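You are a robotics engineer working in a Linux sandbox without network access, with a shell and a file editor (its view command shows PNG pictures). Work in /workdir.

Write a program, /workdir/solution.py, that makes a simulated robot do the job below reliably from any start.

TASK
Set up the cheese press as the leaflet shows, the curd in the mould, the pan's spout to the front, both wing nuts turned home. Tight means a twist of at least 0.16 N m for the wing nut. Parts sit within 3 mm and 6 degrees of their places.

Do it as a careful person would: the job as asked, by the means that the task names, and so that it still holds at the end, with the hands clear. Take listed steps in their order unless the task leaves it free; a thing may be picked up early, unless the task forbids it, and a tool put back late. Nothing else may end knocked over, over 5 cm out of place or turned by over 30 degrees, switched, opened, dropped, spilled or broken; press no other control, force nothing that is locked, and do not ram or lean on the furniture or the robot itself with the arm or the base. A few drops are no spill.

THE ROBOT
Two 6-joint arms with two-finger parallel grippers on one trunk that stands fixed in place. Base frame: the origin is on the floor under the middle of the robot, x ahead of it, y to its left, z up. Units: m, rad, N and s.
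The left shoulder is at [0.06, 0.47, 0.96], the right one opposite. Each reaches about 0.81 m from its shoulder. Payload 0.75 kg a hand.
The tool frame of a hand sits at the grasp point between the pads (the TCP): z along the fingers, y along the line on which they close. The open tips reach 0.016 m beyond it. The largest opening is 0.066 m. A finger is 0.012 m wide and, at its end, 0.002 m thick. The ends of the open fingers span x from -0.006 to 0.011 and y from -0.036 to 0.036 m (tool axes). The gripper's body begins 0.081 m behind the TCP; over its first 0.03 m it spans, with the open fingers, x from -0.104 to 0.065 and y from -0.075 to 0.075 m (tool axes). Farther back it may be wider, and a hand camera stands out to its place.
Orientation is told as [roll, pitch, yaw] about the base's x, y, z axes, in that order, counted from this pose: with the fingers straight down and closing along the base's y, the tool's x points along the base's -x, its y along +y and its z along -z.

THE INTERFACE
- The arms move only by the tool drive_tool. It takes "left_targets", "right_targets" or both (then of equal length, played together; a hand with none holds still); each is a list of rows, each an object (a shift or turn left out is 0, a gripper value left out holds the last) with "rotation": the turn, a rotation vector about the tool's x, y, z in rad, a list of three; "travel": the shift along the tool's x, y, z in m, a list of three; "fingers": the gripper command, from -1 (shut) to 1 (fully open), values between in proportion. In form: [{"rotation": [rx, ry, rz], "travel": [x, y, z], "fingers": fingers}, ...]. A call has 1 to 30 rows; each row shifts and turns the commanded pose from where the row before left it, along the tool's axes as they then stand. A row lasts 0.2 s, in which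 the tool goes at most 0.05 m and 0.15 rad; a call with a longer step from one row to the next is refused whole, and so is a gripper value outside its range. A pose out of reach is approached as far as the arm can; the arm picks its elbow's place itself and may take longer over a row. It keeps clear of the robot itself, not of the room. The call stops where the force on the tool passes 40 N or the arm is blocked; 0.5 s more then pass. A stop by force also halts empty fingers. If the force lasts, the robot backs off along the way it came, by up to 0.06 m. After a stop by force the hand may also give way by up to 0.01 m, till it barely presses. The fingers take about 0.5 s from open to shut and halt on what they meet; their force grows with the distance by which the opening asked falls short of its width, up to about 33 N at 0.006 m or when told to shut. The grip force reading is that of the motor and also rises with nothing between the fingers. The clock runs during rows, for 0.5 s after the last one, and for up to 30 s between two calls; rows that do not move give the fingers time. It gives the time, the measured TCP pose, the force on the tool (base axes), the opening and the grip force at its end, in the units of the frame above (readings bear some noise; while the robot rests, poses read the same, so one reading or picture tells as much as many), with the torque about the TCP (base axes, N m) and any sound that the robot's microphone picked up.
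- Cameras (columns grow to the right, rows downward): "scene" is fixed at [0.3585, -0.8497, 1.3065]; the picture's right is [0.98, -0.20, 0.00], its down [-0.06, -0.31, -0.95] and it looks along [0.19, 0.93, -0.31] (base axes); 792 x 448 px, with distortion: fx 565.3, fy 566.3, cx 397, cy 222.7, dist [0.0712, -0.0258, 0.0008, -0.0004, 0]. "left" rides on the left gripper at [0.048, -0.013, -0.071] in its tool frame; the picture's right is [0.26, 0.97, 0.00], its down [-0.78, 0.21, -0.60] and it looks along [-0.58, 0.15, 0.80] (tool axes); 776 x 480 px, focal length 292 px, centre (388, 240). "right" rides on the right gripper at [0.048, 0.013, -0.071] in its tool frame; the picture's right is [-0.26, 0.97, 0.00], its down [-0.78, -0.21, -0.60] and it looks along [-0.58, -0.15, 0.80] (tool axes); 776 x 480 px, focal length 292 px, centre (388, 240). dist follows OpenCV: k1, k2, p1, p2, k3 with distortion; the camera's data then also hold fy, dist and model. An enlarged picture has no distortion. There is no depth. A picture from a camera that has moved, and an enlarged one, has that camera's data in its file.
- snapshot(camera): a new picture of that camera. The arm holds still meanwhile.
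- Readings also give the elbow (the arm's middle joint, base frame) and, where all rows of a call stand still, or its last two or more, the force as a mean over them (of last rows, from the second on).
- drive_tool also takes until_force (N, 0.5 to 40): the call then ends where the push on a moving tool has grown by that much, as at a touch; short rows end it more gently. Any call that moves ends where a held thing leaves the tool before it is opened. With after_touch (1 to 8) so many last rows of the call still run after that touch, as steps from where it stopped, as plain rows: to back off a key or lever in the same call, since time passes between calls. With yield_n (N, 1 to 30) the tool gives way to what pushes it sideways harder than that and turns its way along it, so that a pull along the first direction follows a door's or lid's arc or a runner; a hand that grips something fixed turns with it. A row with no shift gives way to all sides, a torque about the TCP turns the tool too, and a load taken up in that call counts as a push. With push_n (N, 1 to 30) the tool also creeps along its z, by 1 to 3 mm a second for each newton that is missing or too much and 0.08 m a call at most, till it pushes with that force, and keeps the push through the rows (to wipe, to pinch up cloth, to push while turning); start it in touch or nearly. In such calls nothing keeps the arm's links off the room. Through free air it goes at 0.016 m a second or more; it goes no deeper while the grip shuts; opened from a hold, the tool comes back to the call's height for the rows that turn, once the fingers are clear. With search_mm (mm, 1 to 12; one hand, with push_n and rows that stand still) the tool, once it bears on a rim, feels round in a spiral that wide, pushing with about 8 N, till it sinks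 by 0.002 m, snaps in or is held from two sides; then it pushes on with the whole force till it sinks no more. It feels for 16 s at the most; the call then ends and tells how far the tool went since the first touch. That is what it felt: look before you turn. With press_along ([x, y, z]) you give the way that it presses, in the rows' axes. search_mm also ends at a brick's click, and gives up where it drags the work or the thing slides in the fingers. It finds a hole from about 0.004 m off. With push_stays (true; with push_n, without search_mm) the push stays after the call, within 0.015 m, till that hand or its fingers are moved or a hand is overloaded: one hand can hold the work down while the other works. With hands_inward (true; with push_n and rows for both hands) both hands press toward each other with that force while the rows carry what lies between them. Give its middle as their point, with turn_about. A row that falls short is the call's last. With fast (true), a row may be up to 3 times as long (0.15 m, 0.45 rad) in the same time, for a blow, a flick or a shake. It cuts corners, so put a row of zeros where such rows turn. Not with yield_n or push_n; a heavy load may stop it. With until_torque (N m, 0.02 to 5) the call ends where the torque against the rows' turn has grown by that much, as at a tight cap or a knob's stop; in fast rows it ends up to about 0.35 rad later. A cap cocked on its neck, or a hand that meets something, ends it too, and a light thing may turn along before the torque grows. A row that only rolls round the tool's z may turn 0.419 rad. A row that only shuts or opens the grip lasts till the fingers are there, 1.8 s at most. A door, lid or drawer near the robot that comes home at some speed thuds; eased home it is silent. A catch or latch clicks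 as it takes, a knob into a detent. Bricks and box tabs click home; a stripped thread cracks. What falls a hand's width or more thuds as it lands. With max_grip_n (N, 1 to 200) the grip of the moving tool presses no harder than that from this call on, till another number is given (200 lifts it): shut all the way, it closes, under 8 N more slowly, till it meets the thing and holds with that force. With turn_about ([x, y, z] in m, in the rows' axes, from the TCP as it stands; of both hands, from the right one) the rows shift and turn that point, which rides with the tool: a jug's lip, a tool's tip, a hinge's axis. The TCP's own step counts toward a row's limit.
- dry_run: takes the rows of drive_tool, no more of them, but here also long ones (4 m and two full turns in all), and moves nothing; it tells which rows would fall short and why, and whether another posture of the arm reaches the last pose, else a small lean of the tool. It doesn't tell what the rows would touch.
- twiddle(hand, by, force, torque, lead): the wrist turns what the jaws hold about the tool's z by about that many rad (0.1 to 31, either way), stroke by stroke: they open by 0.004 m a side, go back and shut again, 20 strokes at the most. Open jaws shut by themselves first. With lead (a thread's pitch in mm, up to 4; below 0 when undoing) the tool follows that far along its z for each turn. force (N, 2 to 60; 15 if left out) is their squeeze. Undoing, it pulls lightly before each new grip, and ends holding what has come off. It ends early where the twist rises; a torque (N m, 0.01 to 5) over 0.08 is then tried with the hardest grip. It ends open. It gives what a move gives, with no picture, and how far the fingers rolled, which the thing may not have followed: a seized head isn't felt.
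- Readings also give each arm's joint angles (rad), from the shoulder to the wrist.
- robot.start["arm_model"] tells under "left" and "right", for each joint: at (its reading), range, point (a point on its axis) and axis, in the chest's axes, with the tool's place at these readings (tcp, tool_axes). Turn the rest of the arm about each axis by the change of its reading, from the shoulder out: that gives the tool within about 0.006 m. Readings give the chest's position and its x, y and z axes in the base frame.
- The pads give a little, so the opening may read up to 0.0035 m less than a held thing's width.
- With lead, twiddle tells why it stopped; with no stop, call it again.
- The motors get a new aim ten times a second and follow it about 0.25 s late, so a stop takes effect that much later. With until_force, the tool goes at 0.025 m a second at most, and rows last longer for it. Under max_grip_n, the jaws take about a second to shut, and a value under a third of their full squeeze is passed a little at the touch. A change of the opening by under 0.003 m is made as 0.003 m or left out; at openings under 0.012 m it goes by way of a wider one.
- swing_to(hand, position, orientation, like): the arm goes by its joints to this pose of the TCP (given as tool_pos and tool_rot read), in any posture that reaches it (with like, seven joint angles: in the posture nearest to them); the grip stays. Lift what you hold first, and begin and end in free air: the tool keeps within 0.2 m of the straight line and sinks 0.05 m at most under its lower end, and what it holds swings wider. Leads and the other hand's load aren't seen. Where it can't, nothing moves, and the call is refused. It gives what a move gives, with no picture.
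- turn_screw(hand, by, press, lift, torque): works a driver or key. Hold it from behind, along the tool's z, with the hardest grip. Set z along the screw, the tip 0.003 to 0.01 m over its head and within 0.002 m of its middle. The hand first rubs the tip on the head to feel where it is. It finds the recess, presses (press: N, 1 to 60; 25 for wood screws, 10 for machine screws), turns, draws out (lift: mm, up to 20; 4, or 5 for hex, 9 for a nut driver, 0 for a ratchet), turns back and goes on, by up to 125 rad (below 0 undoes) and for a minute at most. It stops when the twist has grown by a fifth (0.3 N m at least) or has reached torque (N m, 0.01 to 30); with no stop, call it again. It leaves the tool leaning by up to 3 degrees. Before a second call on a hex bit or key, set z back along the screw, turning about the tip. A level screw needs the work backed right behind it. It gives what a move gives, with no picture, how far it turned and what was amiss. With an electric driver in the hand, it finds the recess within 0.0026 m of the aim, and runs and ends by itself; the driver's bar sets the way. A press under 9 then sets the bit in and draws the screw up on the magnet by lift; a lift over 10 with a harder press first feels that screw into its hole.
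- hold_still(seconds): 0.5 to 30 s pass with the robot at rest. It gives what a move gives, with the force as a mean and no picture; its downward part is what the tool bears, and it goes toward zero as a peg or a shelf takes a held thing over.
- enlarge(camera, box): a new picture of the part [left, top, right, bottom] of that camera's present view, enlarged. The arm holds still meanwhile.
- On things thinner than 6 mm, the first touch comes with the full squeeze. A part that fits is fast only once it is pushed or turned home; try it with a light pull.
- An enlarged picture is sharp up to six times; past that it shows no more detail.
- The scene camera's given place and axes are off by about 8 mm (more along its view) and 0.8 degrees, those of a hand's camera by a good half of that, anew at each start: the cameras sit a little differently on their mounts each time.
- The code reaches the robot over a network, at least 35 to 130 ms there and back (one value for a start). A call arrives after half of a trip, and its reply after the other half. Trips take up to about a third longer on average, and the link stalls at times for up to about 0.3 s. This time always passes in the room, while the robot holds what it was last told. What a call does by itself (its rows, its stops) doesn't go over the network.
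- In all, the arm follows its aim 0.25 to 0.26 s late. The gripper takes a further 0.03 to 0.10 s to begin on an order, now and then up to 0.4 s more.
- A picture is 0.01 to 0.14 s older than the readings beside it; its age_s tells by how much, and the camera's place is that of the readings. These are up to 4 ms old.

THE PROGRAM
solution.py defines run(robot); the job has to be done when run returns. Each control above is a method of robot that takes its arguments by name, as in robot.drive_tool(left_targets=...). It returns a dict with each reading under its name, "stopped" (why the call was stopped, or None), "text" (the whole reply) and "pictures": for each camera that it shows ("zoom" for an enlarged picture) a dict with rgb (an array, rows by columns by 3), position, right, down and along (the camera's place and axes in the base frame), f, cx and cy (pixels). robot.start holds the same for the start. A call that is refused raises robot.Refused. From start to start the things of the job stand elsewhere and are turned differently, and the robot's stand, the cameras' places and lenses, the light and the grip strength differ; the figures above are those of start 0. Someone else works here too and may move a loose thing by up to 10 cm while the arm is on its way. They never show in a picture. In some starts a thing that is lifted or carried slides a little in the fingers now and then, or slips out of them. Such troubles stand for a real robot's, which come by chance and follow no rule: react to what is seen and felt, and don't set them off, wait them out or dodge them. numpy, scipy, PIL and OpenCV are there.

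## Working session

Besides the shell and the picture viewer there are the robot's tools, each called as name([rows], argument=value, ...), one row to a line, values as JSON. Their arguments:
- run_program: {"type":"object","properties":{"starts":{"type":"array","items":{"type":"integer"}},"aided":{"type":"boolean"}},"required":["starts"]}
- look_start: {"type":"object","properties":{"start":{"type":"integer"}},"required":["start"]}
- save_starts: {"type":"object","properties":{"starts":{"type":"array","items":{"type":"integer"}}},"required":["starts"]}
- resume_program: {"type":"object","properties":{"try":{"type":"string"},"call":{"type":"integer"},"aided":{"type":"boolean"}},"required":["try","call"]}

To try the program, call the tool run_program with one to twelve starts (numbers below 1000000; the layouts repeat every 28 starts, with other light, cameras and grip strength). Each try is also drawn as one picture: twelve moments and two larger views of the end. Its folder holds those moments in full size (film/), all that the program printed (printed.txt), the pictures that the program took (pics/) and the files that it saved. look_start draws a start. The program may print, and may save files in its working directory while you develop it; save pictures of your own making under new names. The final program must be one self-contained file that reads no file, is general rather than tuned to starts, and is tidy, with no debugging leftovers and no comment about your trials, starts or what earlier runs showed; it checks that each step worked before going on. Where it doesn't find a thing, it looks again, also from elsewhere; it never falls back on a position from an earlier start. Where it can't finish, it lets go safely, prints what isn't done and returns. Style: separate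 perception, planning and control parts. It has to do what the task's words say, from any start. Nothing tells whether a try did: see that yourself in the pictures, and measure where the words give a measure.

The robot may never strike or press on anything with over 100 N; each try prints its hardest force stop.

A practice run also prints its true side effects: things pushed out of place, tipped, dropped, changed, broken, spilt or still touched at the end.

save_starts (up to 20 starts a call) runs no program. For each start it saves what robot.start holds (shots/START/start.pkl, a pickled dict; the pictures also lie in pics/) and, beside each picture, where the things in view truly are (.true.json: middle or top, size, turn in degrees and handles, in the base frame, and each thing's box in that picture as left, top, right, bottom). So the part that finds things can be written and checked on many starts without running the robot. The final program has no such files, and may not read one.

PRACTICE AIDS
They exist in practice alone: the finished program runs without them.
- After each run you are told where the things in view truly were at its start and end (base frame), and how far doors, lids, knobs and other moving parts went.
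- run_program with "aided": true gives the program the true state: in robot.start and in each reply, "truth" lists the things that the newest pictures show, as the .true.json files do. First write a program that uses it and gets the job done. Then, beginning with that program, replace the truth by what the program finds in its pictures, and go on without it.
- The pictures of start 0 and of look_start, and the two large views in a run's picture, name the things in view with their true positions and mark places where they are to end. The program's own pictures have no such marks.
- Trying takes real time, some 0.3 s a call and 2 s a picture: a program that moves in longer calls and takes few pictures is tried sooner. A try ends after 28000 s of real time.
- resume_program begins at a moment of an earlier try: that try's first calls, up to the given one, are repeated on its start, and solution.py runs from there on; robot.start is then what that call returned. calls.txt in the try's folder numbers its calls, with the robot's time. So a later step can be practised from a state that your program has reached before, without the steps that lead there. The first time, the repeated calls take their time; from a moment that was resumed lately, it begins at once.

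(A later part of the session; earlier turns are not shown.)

```bash
cd /workdir && cat src/g_plan.py
```

```text
# ======================================================================================
# PLANNING
# ======================================================================================

CHANCE = np.random.default_rng(0)


# ---- Room for the hand, and postures that suit the arm ----------------------------------

@dataclass
class Probe:
    """A hand, with points all over it and its load, and the least margin that they have to keep."""
    shape: Shape
    points: np.ndarray
    least: float

    def margins(self, points):
        """The finger tips may come nearest to other things."""
        return np.maximum(np.minimum(0.1 * (FINGER_TIP[2] - points[..., 2]), 8 * MM), self.least)


@functools.lru_cache(64)
def hand_probe(opening):
    shape = hand_shape(opening)
    tips = np.concatenate([blade.skin(4 * MM) for blade in shape.solids[:2]])
    return Probe(shape, np.concatenate([tips[tips[:, 2] > 0], *[blade.skin(10 * MM) for blade in shape.solids[:2]],
                                        *[solid.skin(22 * MM) for solid in shape.solids[2:]]]), 0.2 * MM)


def travel_probe(opening, load=None):
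    """The hand with what it holds, all with one margin."""
    hand = hand_probe(round(opening, 3))
    points = hand.points[::2]
    if load:
        shape = load.thing.kind.shape
        points = np.r_[points, carry(load.pose, shape.skin(max(6 * MM, shape.radius / 8)))]
    return Probe(hand.shape, points, 15 * MM)


def tightness(margin, distance):
    """One where a margin is just kept, more where it is not."""
    return (margin + 3 * MM) / np.maximum(distance + 3 * MM, 1e-5)


class Room:
    """Everything that an arm has to keep clear of."""
    FAR, LIMB_RADIUS, LIMB_MARGIN = 0.06, 0.035, 0.012
    LIMB = np.outer(np.linspace(0, FOREARM, 11), Z)
    ROD_POINTS = np.stack(combinations([-ROD_X, ROD_X], [0], np.arange(ROD_TOP - 3 * MM, 0.04, -0.012)), 1)
    PEDESTAL = Lathe([(0, -100), (110, -100), (110, 60), (0, 60)])

    def __init__(self, world, arms, without=(), more=()):
        self.world = world
        self.solids = [Placed(solid, pose) for shape, pose in [*world.bodies(without), *more] for solid in shape.solids]
        self.solids += [Placed(self.PEDESTAL, shift(arm.shoulder)) for arm in arms]
        self.rods = carry(world.base.pose, self.ROD_POINTS)
        self.bounds = np.array([(solid.corners.min(0) - self.FAR, solid.corners.max(0) + self.FAR) for solid in self.solids])

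    def distance(self, points, floor=True):
        flat = points.reshape(-1, 3)
        x, y, z = flat.T.copy()
        nearest = np.minimum(self.world.room_behind(flat), 0.2)
        if floor:
            nearest = np.minimum(nearest, z - self.world.height)
        involved = ((self.bounds[:, 0] < flat.max(0)) & (self.bounds[:, 1] > flat.min(0))).all(1)
        for index in np.flatnonzero(involved):
            low, high = self.bounds[index]
            near = np.flatnonzero((z < high[2]) & (x > low[0]) & (x < high[0]) & (y > low[1]) & (y < high[1]))
            nearest[near] = np.minimum(nearest[near], self.solids[index].distance(flat[near]))
        return nearest.reshape(points.shape[:-1])

    def crowding(self, arm, postures, probe):
        """For each posture the worst tightness. The thin rods are also held against the whole hand."""
        _, fore, _, tool = link_poses(arm.shoulder, postures)
        distance = self.distance(np.concatenate([carry(fore, self.LIMB), carry(tool, probe.points)], -2))
        limb, hand = np.split(distance, [len(self.LIMB)], -1)
        rods = carry(invert(tool), self.rods)
        near, gaps = (abs(rods - [0, 0, -0.09]) < 0.14).all(-1), np.ones(rods.shape[:-1])
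        gaps[near] = probe.shape.distance(rods[near]) - 4 * MM
        return np.max([tightness(self.LIMB_MARGIN, limb - self.LIMB_RADIUS).max(-1),
                       tightness(probe.margins(probe.points), hand).max(-1), tightness(probe.margins(rods), gaps).max(-1)], 0)


def ramp(value, start, end):
    """Zero at the start, one at the end and infinite beyond."""
    share = (value - start) / (end - start)
    return np.where(share <= 1, np.maximum(share, 0) ** 2, np.inf)


def strain(q):
    """The cost of a posture: the arm is steered best away from its limits and from stretched joints."""
    slack = np.minimum(q - JOINT_RANGE[0], JOINT_RANGE[1] - q).min(-1)
    return (2 * ramp(q[..., 2], 1.1, 0.52) + ramp(q[..., 2], 2.3, 2.7) + ramp(q[..., 4], 0.6, 0.25)
            + ramp(slack, 0.25, 0.06) + 0.5 * ramp(abs(q[..., 3]), 0.8, 2.1) + 0.02 * q[..., 5] ** 2)


def strain_along(postures):
    """The strain of a move through postures, which must not lie on both sides of a joint's gap."""
    return np.where(abs(np.diff(postures, axis=-2)).max((-1, -2)) < 1.2, strain(postures).max(-1), np.inf)


def cheapest_route(starts, ends, costs, true_cost):
    """A cheap route from the first node to the last, and its cost.

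    The costs of the links are estimates; a link's true cost is asked for only when it is on the most promising route.
    The longer the search takes, the more readily it makes do with the best route that it knows.
    """
    usable = np.isfinite(costs)
    last = max(starts.max(), ends.max())
    graph = csr_matrix((costs[usable] + 1e-6, (starts[usable], ends[usable])), shape=(last + 1, last + 1))
    true_cost, best, least = functools.cache(true_cost), None, np.inf
    for rounds in range(1500):
        totals, before = dijkstra(graph, indices=0, return_predecessors=True)
        if least <= totals[last] * (1 + rounds / 400):
            break
        route = [last]
        while route[0]:
            route.insert(0, before[route[0]])
        for link in itertools.pairwise(route):
            graph[link] = true_cost(*link) + 1e-6
        cost = sum(true_cost(*link) for link in itertools.pairwise(route))
        best, least = (route, cost) if cost < least else (best, least)
    return best, least


# ---- Paths ------------------------------------------------------------------------------

PARKED = np.array([-0.2, -0.8, 1.85, 0, 1.8, 0])


def waypoints(arm, start, goal):
    """Postures that may lie on a way between two others: round each of them, mixtures of both, and drawn in."""
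    near = []
    up, back, home = combinations([0, 0.025, 0.06, 0.12, 0.2, 0.28], [0, 0.04, 0.1], [0, 0.06, 0.15])
    for end in (start, goal):
        tool = tool_pose(arm.shoulder, end)
        inward = unit((arm.shoulder - place_of(tool)) * [1, 1, 0])
        near.append(arm.posture(shift(np.outer(up, Z) + np.outer(home, inward) - np.outer(back, tool[:3, 2])) @ tool)[1:])
        near.append(end + CHANCE.normal([0, -0.3, 0, 0, 0, 0], [0.2, 0.2, 0.25, 0.3, 0.4, 0.5], (40, 6)))
    mixed = start + CHANCE.choice([0, 0.5, 1], (150, 6)) * (goal - start)
    mixed[:, 1:3] += CHANCE.uniform([-0.9, -0.4], [0, 0.5], (150, 2))
    mixed[100:, 3:5] = CHANCE.uniform([-1, 0.5], [1, 1.9], (50, 2))
    drawn_in = [np.r_[end[0], PARKED[1:3], wrist[3:]] for end in (start, goal) for wrist in (end, PARKED)]
    postures = np.concatenate([*near, mixed, drawn_in, [PARKED * arm.mirror]])
    return postures[np.isfinite(strain(postures))]


def plan_path(room, arm, goal):
    """Postures through which the arm gets to a goal. Near its ends the path may be as tight as they are.

    A load is kept low and over the counter where that can be done.
    """
    world, probe = room.world, travel_probe(arm.opening, arm.load)
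    nodes = np.concatenate([[arm.q], waypoints(arm, arm.q, goal), [goal]])
    crowding = room.crowding(arm, nodes, probe)
    tips, ends_room = place_of(tool_pose(arm.shoulder, nodes[[0, -1]])), 0.9 / crowding[[0, -1]] - 0.02
    reach = np.array([0.6, 0.6, 0.45, 0.2, 0.2, 0.08])
    lengths = cdist(nodes * reach, nodes * reach)

    def unease(postures, crowding):
        places = place_of(tool_pose(arm.shoulder, postures))
        away = cdist(places, tips)
        wanted, needed = (ends_room + 10 * away).min(1).clip(0.1, 1), (ends_room + 2 * away).min(1).clip(0.1, 0.6)
        costs = 3 * (crowding.clip(0.35, 1.5) - 0.35) + 100 * np.maximum(wanted - 1 / crowding, 0)
        costs[1 / crowding < needed] = np.inf
        if arm.load:
            margin = (places[:, :2] - [world.front, world.side]).min(1)
            costs += 6 * (1 - margin / 0.06).clip(0, 2) + 3 * (places[:, 2] - world.height)
        return costs

    def true_cost(a, b):
        postures = np.linspace(nodes[a], nodes[b], 3 + int(lengths[a, b] / 0.012))[1:-1]
        for sample in (postures[::6], postures):
            costs = unease(sample, room.crowding(arm, sample, probe))
            if np.isinf(costs).any():
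                break
        return 0.04 + lengths[a, b] * (1 + costs.mean())

    costs = unease(nodes, crowding)
    costs[[0, -1]] = costs[[0, -1]].clip(0, 2)
    starts, ends = combinations(np.arange(len(nodes) - 1), np.arange(1, len(nodes)))
    estimates = 0.04 + (lengths[starts, ends] + 1e-6) * (1.25 + 0.4 * (costs[starts] + costs[ends]))
    route, _ = cheapest_route(starts, ends, estimates, true_cost)
    if route is None:
        raise Trouble(f"no free way for the {arm.side} arm")
    return nodes[route[1:]]


def plan_view(room, arms, points, direction, distance):
    """The arm and posture from which an empty hand best sees some points, from about a direction and distance."""
    azimuth, lean, stretch = combinations(circle(24), np.arange(-75, 76, 15) * DEG, [1, 1.3, 1.7])
    hands, sight, options = leaning(azimuth, lean), unit(np.array([-0.3, 0, 1])), []
    for arm in arms:
        eyes = points.mean(0) - carry(hands, sight) * (distance * stretch)[:, None]
        postures = arm.posture(shift(eyes - carry(hands, place_of(arm.mount))) @ hands)
        costs = strain(postures) + 6 * (1 + carry(hands, sight) @ direction) + stretch + 0.1 * norm(postures - arm.q, axis=1)
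        options += [(cost, arm, q) for cost, q in zip(costs, postures) if np.isfinite(cost)]
    best, least = None, np.inf
    for cost, arm, q in sorted(options, key=lambda option: option[0]):
        if cost > least:
            break
        eye = place_of(tool_pose(arm.shoulder, q) @ arm.mount)
        cost += 6 * (np.min([solid.entry(eye, points - eye) for solid in room.solids], 0) < 0.97).mean()
        if cost < least and room.crowding(arm, q, travel_probe(FULL_OPENING)) < 0.5:
            best, least = (arm, q), cost
    if best is None:
        raise Trouble("no place to look from")
    return best


# ---- Grips ------------------------------------------------------------------------------

FINGER_PLAY, CURD_GRIP = 14 * MM, 4
APPROACH = 45 * MM
LEANS, BACKHANDED = np.arange(-110, 111, 10) * DEG, np.array([-150, -135, -120, 120, 135, 150]) * DEG


@dataclass
class Grip:
    """The tool's pose in the frame of a thing, how wide the thing is there, and how tight a place it may be used in."""
    tool: np.ndarray
    width: float
    cost: float = 0.0
    crowding: float = 1.0

    @property
    def opening(self):
        return round(min(self.width + FINGER_PLAY, FULL_OPENING), 3)


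def pinches(x, y, z, width, depth, azimuth=0.0, leans=LEANS, cost=0.0):
    """Grips with level jaws on a point of a thing, the finger tips reaching some depth past it."""
    points = np.stack(np.broadcast_arrays(x, y, z + 0 * leans), 1) * MM
    tools = shift(points) @ leaning(azimuth, leans) @ shift(depth * MM * Z - FINGER_TIP)
    return [Grip(tool, width * MM, cost + 0.2 * lean ** 2) for tool, lean in zip(tools, leans)]


def wall_pinches(radius, z, width, depth, bearings, cost=0.0):
    return [grip for bearing in bearings for side in (-1, 1) for grip in pinches(
        radius * math.cos(bearing), radius * math.sin(bearing), z, width, depth, bearing + side * math.pi / 2,
        LEANS[abs(LEANS) < 1.1], cost)]


GRIPS = {
    PAN: wall_pinches(58.2, 14, 3.6, 5, np.arange(-45, 226, 15) * DEG),
    GRID: wall_pinches(51, 25, 4, 5, [0]) + wall_pinches(42.8, 10.5, 4.4, 1, circle(24)[2:-1], cost=3),
    MOULD: wall_pinches(38, 69, 3.3, 6, [0]),
    CURD: pinches(0, 0, 47, 60, 5),
    FOLLOWER: pinches(0, 0, 22, 18, 5),
    PUSHER: pinches(0, 0, 38, 36, 6) + pinches(0, 0, 57, 12, 3, cost=1) + pinches(0, 0, 28, 36, 6, leans=BACKHANDED),
    BAR: [grip for x in (-30, 0, 30) for grip in pinches(x, 0, 14, 36, 6, cost=abs(x) / 40)],
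    SPRING: pinches(0, 0, 20, 17.4, 5) + pinches(0, 0, 30, 17.4, 5, cost=0.2),
    WASHER: pinches(0, 0, 3, 28, 4) + pinches(0, 0, 0.4 + 5 * abs(np.sin(LEANS)) + 4 * np.cos(LEANS), 28, 4, cost=0.5),
    NUT: pinches(0, 0, 18.5, 46, 4, math.pi / 2) + pinches(0, 0, 18.5, 46, 2, math.pi / 2, cost=1)
    + pinches(0, 0, 18.5, 46, 4, math.pi / 2, BACKHANDED),
}


@functools.cache
def symmetries(kind):
    turns = turn(Z, circle(round(2 * math.pi / kind.period) if kind.period else 24))
    flipped = shift(kind.shape.centre) @ UPSIDE_DOWN @ shift(-kind.shape.centre)
    return np.concatenate([turns, turns @ flipped]) if kind.reversible else turns


@functools.cache
def grips_for(kind):
    """The grips in which the open hand stays out of the thing itself, and the camera far enough off to see past it."""
    eyes = place_of(np.array([*CAMERA_MOUNT.values()]))
    return [grip for grip in GRIPS[kind] if kind.shape.distance(carry(grip.tool, eyes)).min() > 30 * MM
            and kind.shape.distance(carry(grip.tool, hand_probe(grip.opening).points)).min() > -0.5 * MM]


# ---- Carrying a thing to its place, if need be by way of the counter and the other hand ----

@dataclass
class Spot:
    """Where a thing is taken or let go, how far it travels up from there, and the cost of using the place.

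    A spot with a giver lies in the air: there that arm hands the thing to the other.
    """
    pose: np.ndarray
    rise: float = 0.03
    cost: float = 0.0
    final: bool = False
    giver: "Arm" = None


@dataclass
class Visit:
    """A hand at a spot, with its grip as seen in the spot's frame."""
    arm: "Arm"
    spot: Spot
    grip: Grip
    cost: float


def visit_tools(spot, tools, steps=1):
    """The poses of a visit: the empty hand moves along its fingers, the loaded one straight up or down."""
    shares = np.linspace(0, 1, steps + 1)[:, None]
    tools = tools[..., None, :, :]
    return np.concatenate([tools @ shift(-APPROACH * shares[:0:-1] * Z), shift(spot.rise * shares * Z) @ tools], -3)


def visit_strain(arm, spot, tools, floor):
    """The strain of visits; it ignores all obstacles but the floor."""
    costs = np.full(tools.shape[:-2], np.inf)
    likely = (abs(tools[..., 2, 1]) < 0.4) & (tools[..., 2, 2] < 0.4)
    likely &= norm(place_of(tools) - WRIST_TO_TCP * tools[..., :3, 2] - arm.shoulder, axis=-1) < 0.6
    if spot.giver:
        outward = np.sign(arm.shoulder[1])
        likely &= ((tools[..., 1, 3] - spot.pose[1, 3]) * outward > 0.025) & (tools[..., 1, 2] * outward < -0.55)
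    likely[likely] = carry(tools[likely], HAND_CORNERS)[..., 2].min(-1) > floor
    if likely.any():
        costs[likely] = strain_along(arm.posture(visit_tools(spot, tools[likely])))
    return costs


def best_visit(room, arm, spot, kind, grip):
    """The best of the alike grips that a thing's symmetry offers at a spot, or None."""
    variants = symmetries(kind) @ grip.tool
    costs = visit_strain(arm, spot, spot.pose @ variants, room.world.height)
    steps, best = 2 + int(spot.rise / 0.025), None
    for index in np.argsort(costs)[:np.isfinite(costs).sum()]:
        if best and best.cost < costs[index] + 0.7:
            break
        postures = arm.posture(visit_tools(spot, spot.pose @ variants[index], steps))
        crowding = room.crowding(arm, postures[:steps + 1], hand_probe(grip.opening)).max()
        if crowding < grip.crowding:
            crowding = max(crowding, room.crowding(arm, postures[steps:], hand_probe(grip.width)).max())
        cost = costs[index] + 2 * ramp(crowding, 0.4, grip.crowding)
        if cost < (best.cost if best else np.inf):
            best = Visit(arm, spot, Grip(variants[index], grip.width), cost)
    return best


def starting_spots(thing, rise):
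    """Where a thing lies, and poses a little turned from that, into which the closing jaws would push it."""
    kind, spots = thing.kind, [Spot(thing.pose, rise)]
    axes = {BAR: 12 * thing.pose[:3, 0], NUT: 12 * thing.pose[:3, 2], GRID: 22 * Z, PUSHER: 20 * Z, SPRING: 20 * Z}
    if kind in axes:
        pivot = shift(carry(thing.pose @ GRIPS[kind][len(LEANS) // 2].tool, FINGER_TIP - 5 * MM * Z))
        spots += [Spot(pivot @ turn(axes[kind], way * DEG) @ invert(pivot) @ thing.pose, rise, 2) for way in (-1, 1)]
    return spots


def stagings(world, thing, keep_out=()):
    """Free and level places on and between the boards where a thing can be put down, most of them where both arms get."""
    kind, spots = thing.kind, []
    others = Room(world, [], [thing, *world.all(BOARD)], keep_out)
    skin = CHANCE.permutation(kind.shape.skin(kind.shape.radius / 5))[:60]
    farthest = np.max([board.corners[:, :2].max(0) for board in world.all(BOARD)], 0)
    for rest in kind.rests:
        count = 8000 if kind.shape.radius > 0.05 else 2500
        poses = turn(Z, CHANCE.uniform(0, 2 * math.pi, count)) @ rest @ shift(-kind.shape.centre)
        poses[:, 0, 3] += world.front + CHANCE.uniform(0.02, CHANCE.choice([0.2, 0.42], count))
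        poses[:, 1, 3] += CHANCE.normal(0, CHANCE.choice([0.1, 0.4], count))
        centres = carry(poses, kind.shape.centre)
        stand = centres[:, None] + (carry(poses, skin) - centres[:, None]) * (0.4 if kind is BAR else 1)
        stand += 6 * MM * unit((stand - centres[:, None]) * [1, 1, 0])
        grounds = world.ground(stand.reshape(-1, 3)).reshape(count, -1)
        poses[:, 2, 3] += grounds[:, 0] - carry(poses[0], kind.shape.corners)[:, 2].min()
        margins = (stand[..., :2] - [world.front, world.side]).min((1, 2))
        chosen = (np.ptp(grounds, axis=1) < MM) & (margins > 0.012) & (centres[:, :2] < farthest).all(1)
        poses, margins = poses[chosen], margins[chosen]
        points = carry(poses, skin)
        level = world.ground(points.reshape(-1, 3)).reshape(len(poses), -1).max(1) < points[..., 2].min(1) + MM
        costs = ramp(others.distance(points, floor=False).min(1), 0.04, 0.012) + ramp(margins, 0.06, 0.012)
        costs += 2 * (rest is ON_ITS_SIDE and not kind.period)
        usable = level & np.isfinite(costs)
        spots += [Spot(pose, cost=cost) for pose, cost in zip(poses[usable], costs[usable])][:500]
    return [spots[index] for index in CHANCE.permutation(len(spots))]


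def meeting_places(world, arms, thing):
    """Where else a thing can go from hand to hand: the long bar in the air, a small thing on top of the seated bar."""
    if thing.kind is not BAR:
        along, yaw = combinations([-0.05, -0.027, 0.027, 0.05], circle(12)[:6 if thing.kind.period else 1])
        poses = world.base.pose @ shift(np.outer(along, X) + BAR_TOP * Z) @ turn(Z, yaw)
        return [Spot(pose, cost=3) for pose in poses if any(part.kind is BAR for part in world.press)]
    ahead, aside, up, yaw = combinations([0.04, 0.08, 0.13], [-0.12, -0.06, 0, 0.06, 0.12], [0.07, 0.14, 0.22, 0.29],
                                         np.array([70, 90, 110]) * DEG)
    poses = shift(np.stack([world.front + ahead, aside, world.height + up], 1)) @ turn(Z, yaw)
    gaps = Room(world, arms, [thing]).distance(carry(poses, thing.kind.shape.skin(0.012))).min(1)
    costs = 1 + 3 * up + ramp(gaps, 0.05, 0.025)
    return [Spot(pose, cost=cost, giver=arm) for pose, cost in zip(poses, costs) if np.isfinite(cost) for arm in arms]


LEG_COST = 4.0


def plan_transfer(world, arms, thing, goals, rise=0.03):
    """The visits in which a thing is taken and put down, in turn, until it is at one of the goals.

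    If an arm already holds the thing, the first visit is the one in which it is put down.
    """
    room, kind = Room(world, arms, [thing]), thing.kind
    holder = next((arm for arm in arms if arm.load), None)
    grips = grips_for(kind) + ([Grip(invert(holder.load.pose), holder.load.width, np.inf, 1.5)] if holder else [])
    variants = symmetries(kind) @ np.array([grip.tool for grip in grips])[:, None]
    hands = list(itertools.product(arms, grips))
    fees, sides = LEG_COST + np.array([grip.cost for _, grip in hands]), np.arange(len(hands)) // len(grips)

    starts = [] if holder else starting_spots(thing, rise)

    def solve(stops):
        """The nodes are the outset, the spots, the hands with each grip, and the end."""
        spots = [None, *starts, *stops]
        first_hand, end = len(spots), len(spots) + len(hands)
        visit = functools.cache(lambda spot, hand: best_visit(
            room, hands[hand - first_hand][0], spots[spot], kind, hands[hand - first_hand][1]))
        strains = np.array([np.concatenate([visit_strain(arm, spot, spot.pose @ variants, world.height).min(1)
                                            for arm in arms]) for spot in spots[1:]]) + 0.3
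        spot_costs, finals = np.array([spot.cost for spot in spots[1:]]), np.array([spot.final for spot in spots[1:]])
        givers = np.array([arms.index(spot.giver) if spot.giver else -1 for spot in spots[1:]])
        at, by = np.nonzero(np.isfinite(strains))
        no_taking, no_putting = finals[at] | (givers[at] == sides[by]), (at < len(starts)) | (givers[at] == 1 - sides[by])
        links = [(1 + at, first_hand + by, np.where(no_taking, np.inf, strains[at, by] + fees[by])),
                 (first_hand + by, 1 + at, np.where(no_putting, np.inf, strains[at, by] + spot_costs[at])),
                 *[([1 + index], [end], [0]) for index in np.flatnonzero(finals)],
                 *[([0], [1 + index], [spot.cost]) for index, spot in enumerate(starts)]]
        if holder:
            links.append(([0], [first_hand + (arms.index(holder) + 1) * len(grips) - 1], [0]))

        def true_cost(a, b):
            if a == 0 or b == end:
                return spots[b].cost if b < first_hand else 0
            found = visit(min(a, b), max(a, b))
            return found.cost + (fees[b - first_hand] if a < b else spots[b].cost) if found else np.inf

        route, cost = cheapest_route(*joined(links), true_cost)
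        return route and [visit(*sorted(link)) for link in itertools.pairwise(route[1:-1])], cost

    visits, cost = solve(goals)
    if cost > (1 if holder else 2) * LEG_COST + 3:
        spots, meetings = stagings(world, thing), meeting_places(world, arms, thing)
        visits, cost = solve(goals + meetings + spots[:len(spots) * 8 // max(8, len(grips))])
        if not visits:
            visits, cost = solve(goals + meetings + spots)
    if not visits:
        raise Trouble(f"no way to bring the {kind.name} to its place")
    return visits


def plan_sightings(room, arm, tool, points):
    """Two postures round a tool pose from which the camera sees some points past the fingers and their load."""
    bearing, away, up = combinations(circle(12), [0.025, 0.05, 0.09, 0.16], [0.005, 0.03, 0.07])
    offsets = turn(Z, bearing)[:, :3, 0] * away[:, None] + np.outer(up, Z)
    postures = np.r_[[arm.posture(tool)], arm.posture(shift(offsets) @ tool)]
    postures = postures[np.isfinite(strain(postures)) & (abs(postures - postures[0]).max(1) < 1)]
    crowding = room.crowding(arm, postures, travel_probe(arm.opening, arm.load))
    costs, sights = strain(postures) + 2 * ramp(crowding, 0.45, max(0.9, 1.01 * crowding[0])), []
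    for index, place in enumerate(tool_pose(arm.shoulder, postures)):
        view = blank_view(place @ arm.mount)
        hiding = [(fingers_shape(arm.opening), place), (arm.load.thing.kind.shape, place @ arm.load.pose)]
        costs[index] += 8 * norm(place_of(place) - place_of(tool)) - 6 * math.sqrt(view.shows(points, hiding).mean())
        sights.append(unit(points.mean(0) - view.eye))
    first = costs.argmin()
    second = (costs - 4 * norm(np.array(sights) - sights[first], axis=1).clip(0, 0.45)).argmin()
    return sorted(postures[[first, second]], key=lambda posture: norm(posture - arm.q))
```

```bash
cd /workdir && cat src/h_press.py src/z_job.py exp/harness.txt mk.py
```

```text
# ---- The press: its steps, the strokes that turn a nut, and a place for it within reach ----

@dataclass(eq=False)
class Step:
    """A part's seat on the base, in millimetres: how high it sits, at what height it meets its guide,
    how far above its seat it may be let go, and how far it may be set off the guide's middle."""
    kind: Kind
    guide: Kind
    x: float
    height: float
    entry: float
    drop: float
    play: float = 0.0

    @property
    def seat(self):
        return shift(np.array([self.x, 0, self.height]) * MM)

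    def place(self, world):
        """The seat as it now stands."""
        seat = world.base.pose @ self.seat
        for step, guide in world.seated.items():
            if step.kind is self.guide:
                offset = (place_of(guide.pose) - place_of(seat)) * [1, 1, 0]
                seat = shift(offset * max(0, 1 - self.play * MM / max(norm(offset), 1e-9))) @ seat
        return seat

    def landmarks(self, world):
        """Points of the press that show where the part has to go."""
        if self.height > 150:
            rods = [self.x * MM] if self.x else [-ROD_X, ROD_X]
            return carry(world.base.pose, [(x, 0, ROD_TOP - down) for x in rods for down in (0, 0.01, 0.022)])
        if self.guide is BASE:
            return carry(world.base.pose, [solid.at for solid in (*RODS, *PEGS)])
        ring = along_ring(self.kind.shape.high[0] * 1.15, (self.entry - self.height) * MM * Z, 1)[0]
        return carry(self.place(world), ring)

    def goals(self, seat):
        yaws = circle(24)[:12] if self.kind is NUT else [0]
        return [Spot(shift(drop * MM * Z) @ seat @ turn(Z, yaw), (self.entry + 16 - self.height - drop) * MM, drop / 15, True)
                for drop in np.arange(0, self.drop + 1, 5) for yaw in yaws]


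STEPS = [Step(PAN, BASE, 0, 28, 37.5, 0), Step(GRID, PAN, 0, 31.5, 46, 5, 0.5), Step(MOULD, GRID, 0, 36.5, 46, 0, 1),
         Step(CURD, MOULD, 0, 36.5, 111.5, 45, 1), Step(FOLLOWER, MOULD, 0, 91.5, 111.5, 5),
         Step(PUSHER, FOLLOWER, 0, 101.5, 119.5, 5), Step(BAR, BASE, 0, 151.5, 235, 30),
         *[Step(kind, BASE, x, height, 235, drop) for kind, height, drop in
           ((SPRING, 171.5, 25), (WASHER, 211.5, 10), (NUT, 226, 0)) for x in (-95, 95)]]

BEARINGS = circle(36)
STROKE_SPAN = 11
STROKE_LEANS = np.array([-75, -60, -45, -30, 15, 30, 45, 55, 65, 75, 85]) * DEG
STROKE_OPENING = 0.062
HUB_HEIGHT, WING_HEIGHT, NUT_TRAVEL, PITCH = 10.5 * MM, 18.5 * MM, 9.5 * MM, 1.25 * MM


def stroke_tools(point, bearing, lean):
    """Tool poses with the finger tips at a point of a nut's axis."""
    return shift(point) @ leaning(bearing, lean + 0 * bearing) @ shift(4 * MM * Z - FINGER_TIP)


def nut_grip(pose, last):
    """The point, the bearing and the width at which a nut is gripped for a stroke: by its hub or by its wing tips."""
    first = last + (heading(pose) - last - 15 * DEG) % (90 * DEG) + 15 * DEG
    by_hub = abs(wrap(first - heading(pose), math.pi)) < 45 * DEG
    return place_of(pose) + (HUB_HEIGHT if by_hub else WING_HEIGHT) * Z, first, (18 if by_hub else 46) * MM


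def stroke_strains(arm, seats, room=None):
    """The strain of strokes at each lean and each bearing at which they may end."""
    def postures_at(height):
        points = place_of(seats)[..., None, None, :] + height * Z
        return arm.posture(stroke_tools(points, BEARINGS, STROKE_LEANS[:, None]))

    postures = postures_at(WING_HEIGHT)
    costs = strain(postures)
    if room and np.isfinite(costs).any():
        lowest = postures_at(HUB_HEIGHT - NUT_TRAVEL)[np.isfinite(costs)]
        costs[np.isfinite(costs)] += ramp(room.crowding(arm, lowest, hand_probe(STROKE_OPENING)), 0.4, 0.9)
    window = (np.arange(len(BEARINGS))[:, None] + np.arange(STROKE_SPAN + 1)) % len(BEARINGS)
    jumps = abs(np.roll(postures, -1, -2) - postures).max(-1)[..., window[:, :-1]].max(-1)
    return np.where(jumps < 0.8, (costs[..., window].max(-1) + costs[..., window].mean(-1)) / 2, np.inf)


def plan_strokes(room, arms, seat):
    """The arm, the lean and the last bearing for the strokes that turn a nut."""
    costs = np.array([stroke_strains(arm, seat, room) for arm in arms])
    if np.isinf(costs).all():
        raise Trouble("no arm can turn the nut")
    arm, lean, bearing = np.unravel_index(costs.argmin(), costs.shape)
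    return arms[arm], STROKE_LEANS[lean], BEARINGS[bearing]


def step_costs(world, arms, step, thing, poses):
    """How hard a step is with the base at each of some poses."""
    model = World(0.0)
    model.things = [Thing(BASE, HOME)] + [Thing(done.kind, done.seat) for done in STEPS[:STEPS.index(step)]]
    room, kind = Room(model, []), step.kind
    goal = max(step.goals(step.seat), key=lambda goal: place_of(goal.pose)[2])
    grips = [grip for grip in grips_for(kind) if grip.tool[2, 2] < -0.45]
    variants = (circle_of(kind) @ np.array([grip.tool for grip in grips])[:, None]).reshape(-1, 4, 4)
    family = np.arange(len(variants)) // len(circle_of(kind))
    chosen = np.random.default_rng(0).permutation(len(variants))[:150 if kind is not GRID else None]
    probe = hand_probe(grips[0].opening)
    chosen = chosen[[(room.distance(carry(goal.pose @ variant, probe.points)) > probe.margins(probe.points)).all()
                     for variant in variants[chosen]]]
    costs = []
    for arm in arms:
        taking = np.array([visit_strain(arm, Spot(thing.pose), thing.pose @ symmetries(kind) @ grip.tool, world.height).min()
                           for grip in grips])
        taking = np.minimum(taking, LEG_COST * (2 if kind is BAR else 1)) + [grip.cost for grip in grips]
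        tools = poses[:, None] @ goal.pose @ variants[chosen]
        costs.append((visit_strain(arm, goal, tools, world.height) + taking[family[chosen]]).min(1))
    return np.min(costs, 0)


def circle_of(kind):
    return turn(Z, circle(12)) if kind is NUT or not kind.period else symmetries(kind)[:round(2 * math.pi / kind.period)]


def base_gap(world, poses, things):
    """How far the plinth stays from the counter's edge, the backdrop and some things."""
    rim = carry(poses, PLINTH_RIM)
    flat = rim.reshape(-1, 3)
    things = [thing for thing in things if norm(thing.centre - place_of(world.base.pose)) < thing.kind.shape.radius + 0.3]
    gaps = [flat[:, 0] - world.front + 0.022, world.room_behind(flat)] + [thing.distance(flat) for thing in things]
    return np.min(gaps, 0).reshape(rim.shape[:-1]).min(-1)


def misplacement(poses, goal):
    """How far poses of the base are from a goal; turns count much, as they are best made while there is room."""
    ends = np.outer([-0.16, 0.16], X)
    return np.sqrt(np.square(carry(poses, ends) - carry(goal, ends)).sum(-1).mean(-1))


def plan_workplace(world, arms):
    """The pose of the base between the boards at which the steps are easiest, counting the way there."""
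    base = world.base
    dx, dy, yaw = combinations(np.arange(-12, 2) * 0.02, np.arange(-5, 6) * 0.02, np.arange(-6, 7) * 15 * DEG)
    poses = shift(place_of(base.pose) + np.stack([dx, dy, 0 * dx], 1)) @ turn(Z, heading(base.pose) + yaw)
    stay = (dx == 0) & (dy == 0) & (yaw == 0)
    poses = poses[stay | (base_gap(world, poses, world.all(BOARD)) > 0.022)]
    way = misplacement(poses, base.pose)
    costs = 2 * (way > 0.005) + 25 * way
    for step in STEPS[-2:]:
        costs += 3 * np.min([stroke_strains(arm, poses @ step.seat).min((1, 2)) for arm in arms], 0).clip(0, 20)
    best = np.argsort(costs)[:300]
    poses, costs = poses[best], costs[best]
    for step in STEPS:
        costs += step_costs(world, arms, step, world.all(step.kind)[-(step.x > 0)], poses).clip(0, 60)
    return poses[costs.argmin()]


def swept_by_base(start, goal):
    """Room that the plinth may need on its way."""
    return [(PLINTH_ROOM, start @ nudge(share * difference(start, goal))) for share in np.linspace(0, 1, 6)]


DRAG_INERTIA = 0.12 ** 2 + ROD_X ** 2
DRAG_LAG, ROD_OPENING = 6 * MM, 36 * MM


@functools.cache
def rod_grips(rod):
    """Tool poses at the foot of a rod that the hand gets to without touching the base."""
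    tools = np.array([grip.tool for z in (55, 70) for grip in pinches(0, 0, z, 7.6, 6, leans=LEANS[abs(LEANS) < 1.4])])
    tools = (shift(rod * X) @ turn(Z, circle(24))[:, None] @ tools).reshape(-1, 4, 4)
    probe, ways = hand_probe(ROD_OPENING), visit_tools(Spot(HOME, 0), tools, 2)[:, :3]
    model = World(0.0)
    model.things = [Thing(BASE, HOME)]
    gaps = Room(model, []).distance(carry(ways, probe.points))
    return tools[(0.7 * gaps > probe.margins(probe.points)).all((1, 2))]


def dragged(pose, rod, travels):
    """The poses through which the base slides when it is pulled by a rod."""
    poses = [np.tile(pose, (len(travels), 1, 1))]
    for _ in range(8):
        point, step = carry(poses[-1], rod * X), travels / 8
        spin = np.cross(point - place_of(poses[-1]), step)[:, 2] / DRAG_INERTIA
        poses.append(shift(point + step) @ turn(Z, spin) @ shift(-point) @ poses[-1])
    return np.stack(poses, 1)


@dataclass
class Pull:
    """An arm's grip on a rod, given in the frame of the base, and the way that it pulls."""
    arm: "Arm"
    rod: float
    grip: np.ndarray
    travel: np.ndarray


def plan_pull(world, arms, goal):
    """The pull that brings the base nearest to a goal; None if none helps."""
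    base, spot, probe = world.base, Spot(world.base.pose, 0), hand_probe(ROD_OPENING)
    others, before = [thing for thing in world.things if thing is not base], Room(world, arms)
    bearing, length = combinations(circle(36), [0.012, 0.02, 0.03, 0.045, 0.06, 0.08, 0.1])
    travels, options = turn(Z, bearing)[:, :3, 0] * length[:, None], []
    for rod in (-ROD_X, ROD_X):
        poses = dragged(base.pose, rod, travels)
        gaps = base_gap(world, poses, others)
        safe = (gaps >= np.minimum(gaps[:, :1], 0.006 + 0.1 * length[:, None]) - MM).all(1)
        options += [(left, rod, travel, end) for left, travel, end in
                    zip(misplacement(poses[safe, -1], goal), travels[safe], poses[safe, -1])]
    for left, rod, travel, end in sorted(options, key=lambda option: option[0])[:60]:
        if left > misplacement(base.pose, goal) - 0.003:
            break
        tools = shift([0 * travel, travel])[:, None] @ base.pose @ rod_grips(rod)
        costs = np.array([visit_strain(arm, spot, tools, world.height).max(0) for arm in arms]) + 30 * rod_grips(rod)[:, 2, 3]
        after = Room(world.with_pose(base, end), arms)
        for rank in np.argsort(costs, None)[:min(15, np.isfinite(costs).sum())]:
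            side, index = np.unravel_index(rank, costs.shape)
            first, last = postures = arms[side].posture(visit_tools(spot, tools[:, index], 2)[:, :3])
            if (np.isfinite(strain_along(postures[:, 2])) and before.crowding(arms[side], first, probe).max() < 0.8
                    and after.crowding(arms[side], last, probe).max() < 0.8):
                return Pull(arms[side], rod, rod_grips(rod)[index], travel)
    return None


# ======================================================================================
# THE JOB
# ======================================================================================

def set_up_press(worker):
    worker.get_to_know()
    worker.find_front()
    worker.place_base(plan_workplace(worker.world, worker.arms)[0])
    for step in STEPS:
        worker.fit(step)

# ---- dev harness ----
import base64 as _b64, zlib as _zl, sys as _sys, os as _os
KINDS = {k.name: k for k in (BASE, PAN, GRID, MOULD, CURD, FOLLOWER, PUSHER, BAR, SPRING, WASHER, NUT, BOARD)}
TRUE_NAME = {'base': 'press base', 'pan': 'drip pan', 'grid': 'draining grid', 'mould': 'cheese mould', 'curd': 'wrapped curd', 'follower': 'follower disc', 'pusher': 'pusher block', 'bar': 'pressure bar', 'spring': 'press spring', 'washer': 'spring washer', 'nut': 'wing nut'}
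class D: robot = None; first = 0; n = 0; depth = 0; t0 = _tm.time(); worker = None; draw = True
def L(*a):
    with open('log.txt', 'a') as f: print('#%d t%.0f r%.0f' % (D.first + len(D.robot.log), D.robot.last.get('time_s', 0), _tm.time() - D.t0), ' ' * D.depth, *a, file=f)
def pack(w):
    W = w.world
    return dict(cal=[(a.offsets, a.mount) for a in w.arms], h=W.height, things=[(t.kind.name, t.pose) for t in W.things], fx=W.fixtures[0][1], front=W.front, side=W.side,
                bd=np.packbits(W.backdrop < 0), seated=[(STEPS.index(s), W.things.index(t)) for s, t in W.seated.items()])
def unpack(w, d):
    for a, (o, m) in zip(w.arms, d['cal']): a.offsets, a.mount = o, m
    W = w.world = World(d['h']); W.things = [Thing(KINDS[n], T) for n, T in d['things']]; W.fixtures = [(RESTS, d['fx']), (STAKES, d['fx'])]; W.front, W.side = d['front'], d['side']
    W.chart = Chart(*WORKPLACE, Survey.CELL); sh = W.chart.spots.shape[:2]; f = np.unpackbits(d['bd'])[:sh[0] * sh[1]].reshape(sh)
    W.backdrop = (distance_transform_edt(1 - f) - distance_transform_edt(f)) * W.chart.cell
    W.seated = {STEPS[i]: W.things[j] for i, j in d['seated']}
def checkpoint(tag):
    w = D.worker
    if w.world is None or w.world.backdrop is None or any(a.load for a in w.arms): return
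    n = D.first + max([0] + [e['n'] for e in D.robot.log if e['name'] in ('drive_tool', 'swing_to')])
    _pk.dump(pack(w), open('state_%d.pkl' % n, 'wb')); L('checkpoint', n, tag)
def _name(shape): return next((k.name for k in KINDS.values() if k.shape is shape), 'press' if isinstance(shape, Shape) else 'fingers')
_fit0, _seek0 = fit_pose, seek_pose
def fit_pose(*a, **k): return _logged(_fit0, *a, **k)
def seek_pose(*a, **k): return _logged(_seek0, *a, **k)
def _logged(_fit, views, shape, pose, spread, reaches, pivot=None, others=()):
    new, support = _fit(views, shape, pose, spread, reaches, pivot, others)
    caller = _sys._getframe(2).f_code.co_name
    if caller == 'seek_pose': return new, support
    if caller not in ('measure_afresh', 'calibrate_camera'):
        D.n += 1; c = place_of(pivot) if pivot is not None and caller != 'measure_load' else carry(pose, shape.centre)
        L('fit%d' % D.n, caller[8:], _name(shape), 'v%d sup %.2f' % (len(views), support), 'd', (carry(new @ invert(pose), c) - c) * 1e3, (pose[:3, :3] @ difference(pose, new)[3:] / DEG).round(1))
        if D.draw:
            v = views[-1]; im = v.rgb[..., ::-1].copy()
            for u in v.project(visible_edges(v, shape, new, others, None)[0])[0]: cv2.circle(im, (int(u[0] * 16), int(u[1] * 16)), 16, (255, 0, 255), -1, cv2.LINE_AA, 4)
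            cv2.putText(im, '%d %s %s %.2f' % (D.n, caller[8:], _name(shape), support), (5, 30), 0, 1, (0, 255, 255), 2)
            cv2.imwrite('fit%03d.jpg' % D.n, im, [cv2.IMWRITE_JPEG_QUALITY, 70])
    return new, support
def _say(x):
    if isinstance(x, Thing): return '%s%s t%d' % (x.kind.name, (x.centre * 1e3).round(), slant(x.pose) / DEG)
    if isinstance(x, Step): return 'step%d:%s' % (STEPS.index(x), x.kind.name)
    if isinstance(x, Arm): return x.side
    if isinstance(x, Pull): return '<%s rod %d %s>' % (x.arm.side, x.rod * 1e3, (x.travel[:2] * 1e3).round())
    if isinstance(x, Kind): return x.name
    if isinstance(x, Visit):
        T = x.spot.pose @ x.grip.tool
        return '<%s lean %d az %d at %s c%.1f%s>' % (x.arm.side, math.copysign(180 - slant(T) / DEG, -T[2, 0]), heading(T, 1) / DEG - 90, (place_of(x.spot.pose) * 1e3).round(), x.cost, ' FINAL' if x.spot.final else ' AIR' if x.spot.giver else '')
    if isinstance(x, (list, tuple)) and len(x) < 7: return '[' + ' '.join(map(_say, x)) + ']'
    if isinstance(x, np.ndarray): return '%s y%.0f' % ((place_of(x) * 1e3).round(), heading(x) / DEG) if x.shape == (4, 4) else str(x) if x.size < 7 else ''
    return '%.3g' % x if isinstance(x, (float, int)) else ''
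def _traced(f, mark=False):
    def g(*a, **k):
        if mark: checkpoint(f.__name__ + ' ' + ' '.join(map(_say, a)))
        planning = f.__name__.startswith('plan') or f.__name__ == 'lettering'
        if not planning: L(f.__name__, *map(_say, a))
        D.depth += 1; t = _tm.time()
        try: r = f(*a, **k)
        except Trouble as e: L('!!', f.__name__, type(e).__name__, e); raise
        finally: D.depth -= 1
        if planning: L(f.__name__, '->', _say(r), '%.0fs' % (_tm.time() - t))
        return r
    return g
for _n in TRACE_METHODS:
    if hasattr(Worker, _n): setattr(Worker, _n, _traced(getattr(Worker, _n), _n in MARKS))
for _n in 'plan_transfer plan_workplace plan_pull plan_strokes lettering'.split(): globals()[_n] = _traced(globals()[_n])
_settle = Arm.settle
def _s(a, tool, *r):
    n = len(D.robot.log); _settle(a, tool, *r); L('settle', len(D.robot.log) - n, (place_of(a.tool) - place_of(tool)) * 1e3)
Arm.settle = _s
_shut = Arm.shut
def _h(a, *r): _shut(a, *r); L('shut -> %.1f' % (a.opening * 1e3), 'F', a.force)
Arm.shut = _h
_winit = Worker.__init__
def _wi(w, robot): _winit(w, robot); D.worker = w
Worker.__init__ = _wi
def truth(kind): return [t for t in getattr(D.robot, 'truth_now', []) if t['name'] == TRUE_NAME[kind.name]]
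_final_run = globals().get('run')
def run(robot):
    D.robot = robot = Tap(robot)
    try:
        states = _pk.loads(_zl.decompress(_b64.b64decode(STATES)))
        if 'resume' in states:
            D.first = states['call']; w = Worker(robot); unpack(w, states['resume'])
            for a in w.arms: a.swing(a.q)
            main(w)
        elif states:
            s = min(states, key=lambda k: norm(np.array(k) - robot.start['pictures']['scene']['position']))
            w = Worker(robot); unpack(w, states[s])
            for a in w.arms:
                a.swing(np.r_[a.q[0], a.q[1] - 0.3, a.q[2:4], 1.9, a.q[5]]); a.go([PARKED * a.mirror])
            main(w)
        else: _final_run(robot)
    except Exception:
        print(''.join(_tb.format_exc().splitlines(True)[-8:])); L(_tb.format_exc())
    L('end'); robot.save()
"""mk.py final | full | exp/x.py s1 s2 ... | exp/x.py RUN:call"""
import sys, glob, pickle, zlib, base64, os, numpy as np, json, py_compile
src=''.join(open(f).read() for f in sorted(glob.glob('/workdir/src/[a-z]_*.py')))
a=sys.argv[1:]
if a[0]!='final':
    states={}
    if len(a)>1 and ':' in a[1]:
        r,c=a[1].split(':'); states=dict(resume=pickle.load(open(f'/workdir/runs/{r}/state_{c}.pkl','rb')),call=int(c))
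    else:
        for s in map(int,a[1:]):
            run=('010' if s<6 else '013' if s<17 else '019')+'_start%d'%s
            h,things,fx,bd,fr,sd=pickle.load(open('/workdir/old/w%d.pkl'%s,'rb')); c=pickle.load(open(f'/workdir/runs/{run}/cal.pkl','rb'))[1]
            key=tuple(pickle.load(open(f'/workdir/shots/{s}/start.pkl','rb'))['pictures']['scene']['position'])
            states[key]=dict(cal=[c['right'],c['left']],h=h,things=things,fx=fx,front=fr,side=sd,bd=np.packbits(bd<0),seated=[])
    src+=open('/workdir/src/tap.txt').read()+"STATES = %r\n"%base64.b64encode(zlib.compress(pickle.dumps(states)))
    src+="TRACE_METHODS = 'get_to_know find_again find_front take put_down drag place_base insert fit set_aside turn_nut tighten look_round hand_over press_down inspect centre_curd align slide'.split(); MARKS = ('fit', 'place_base', 'turn_nut', 'find_front', 'inspect')\n"
    src+=open('/workdir/exp/harness.txt').read()
    if a[0]!='full': src+=open(a[0]).read()
open('/workdir/solution.py','w').write(src); py_compile.compile('/workdir/solution.py',doraise=True); print(src.count('\n'),'lines')
```

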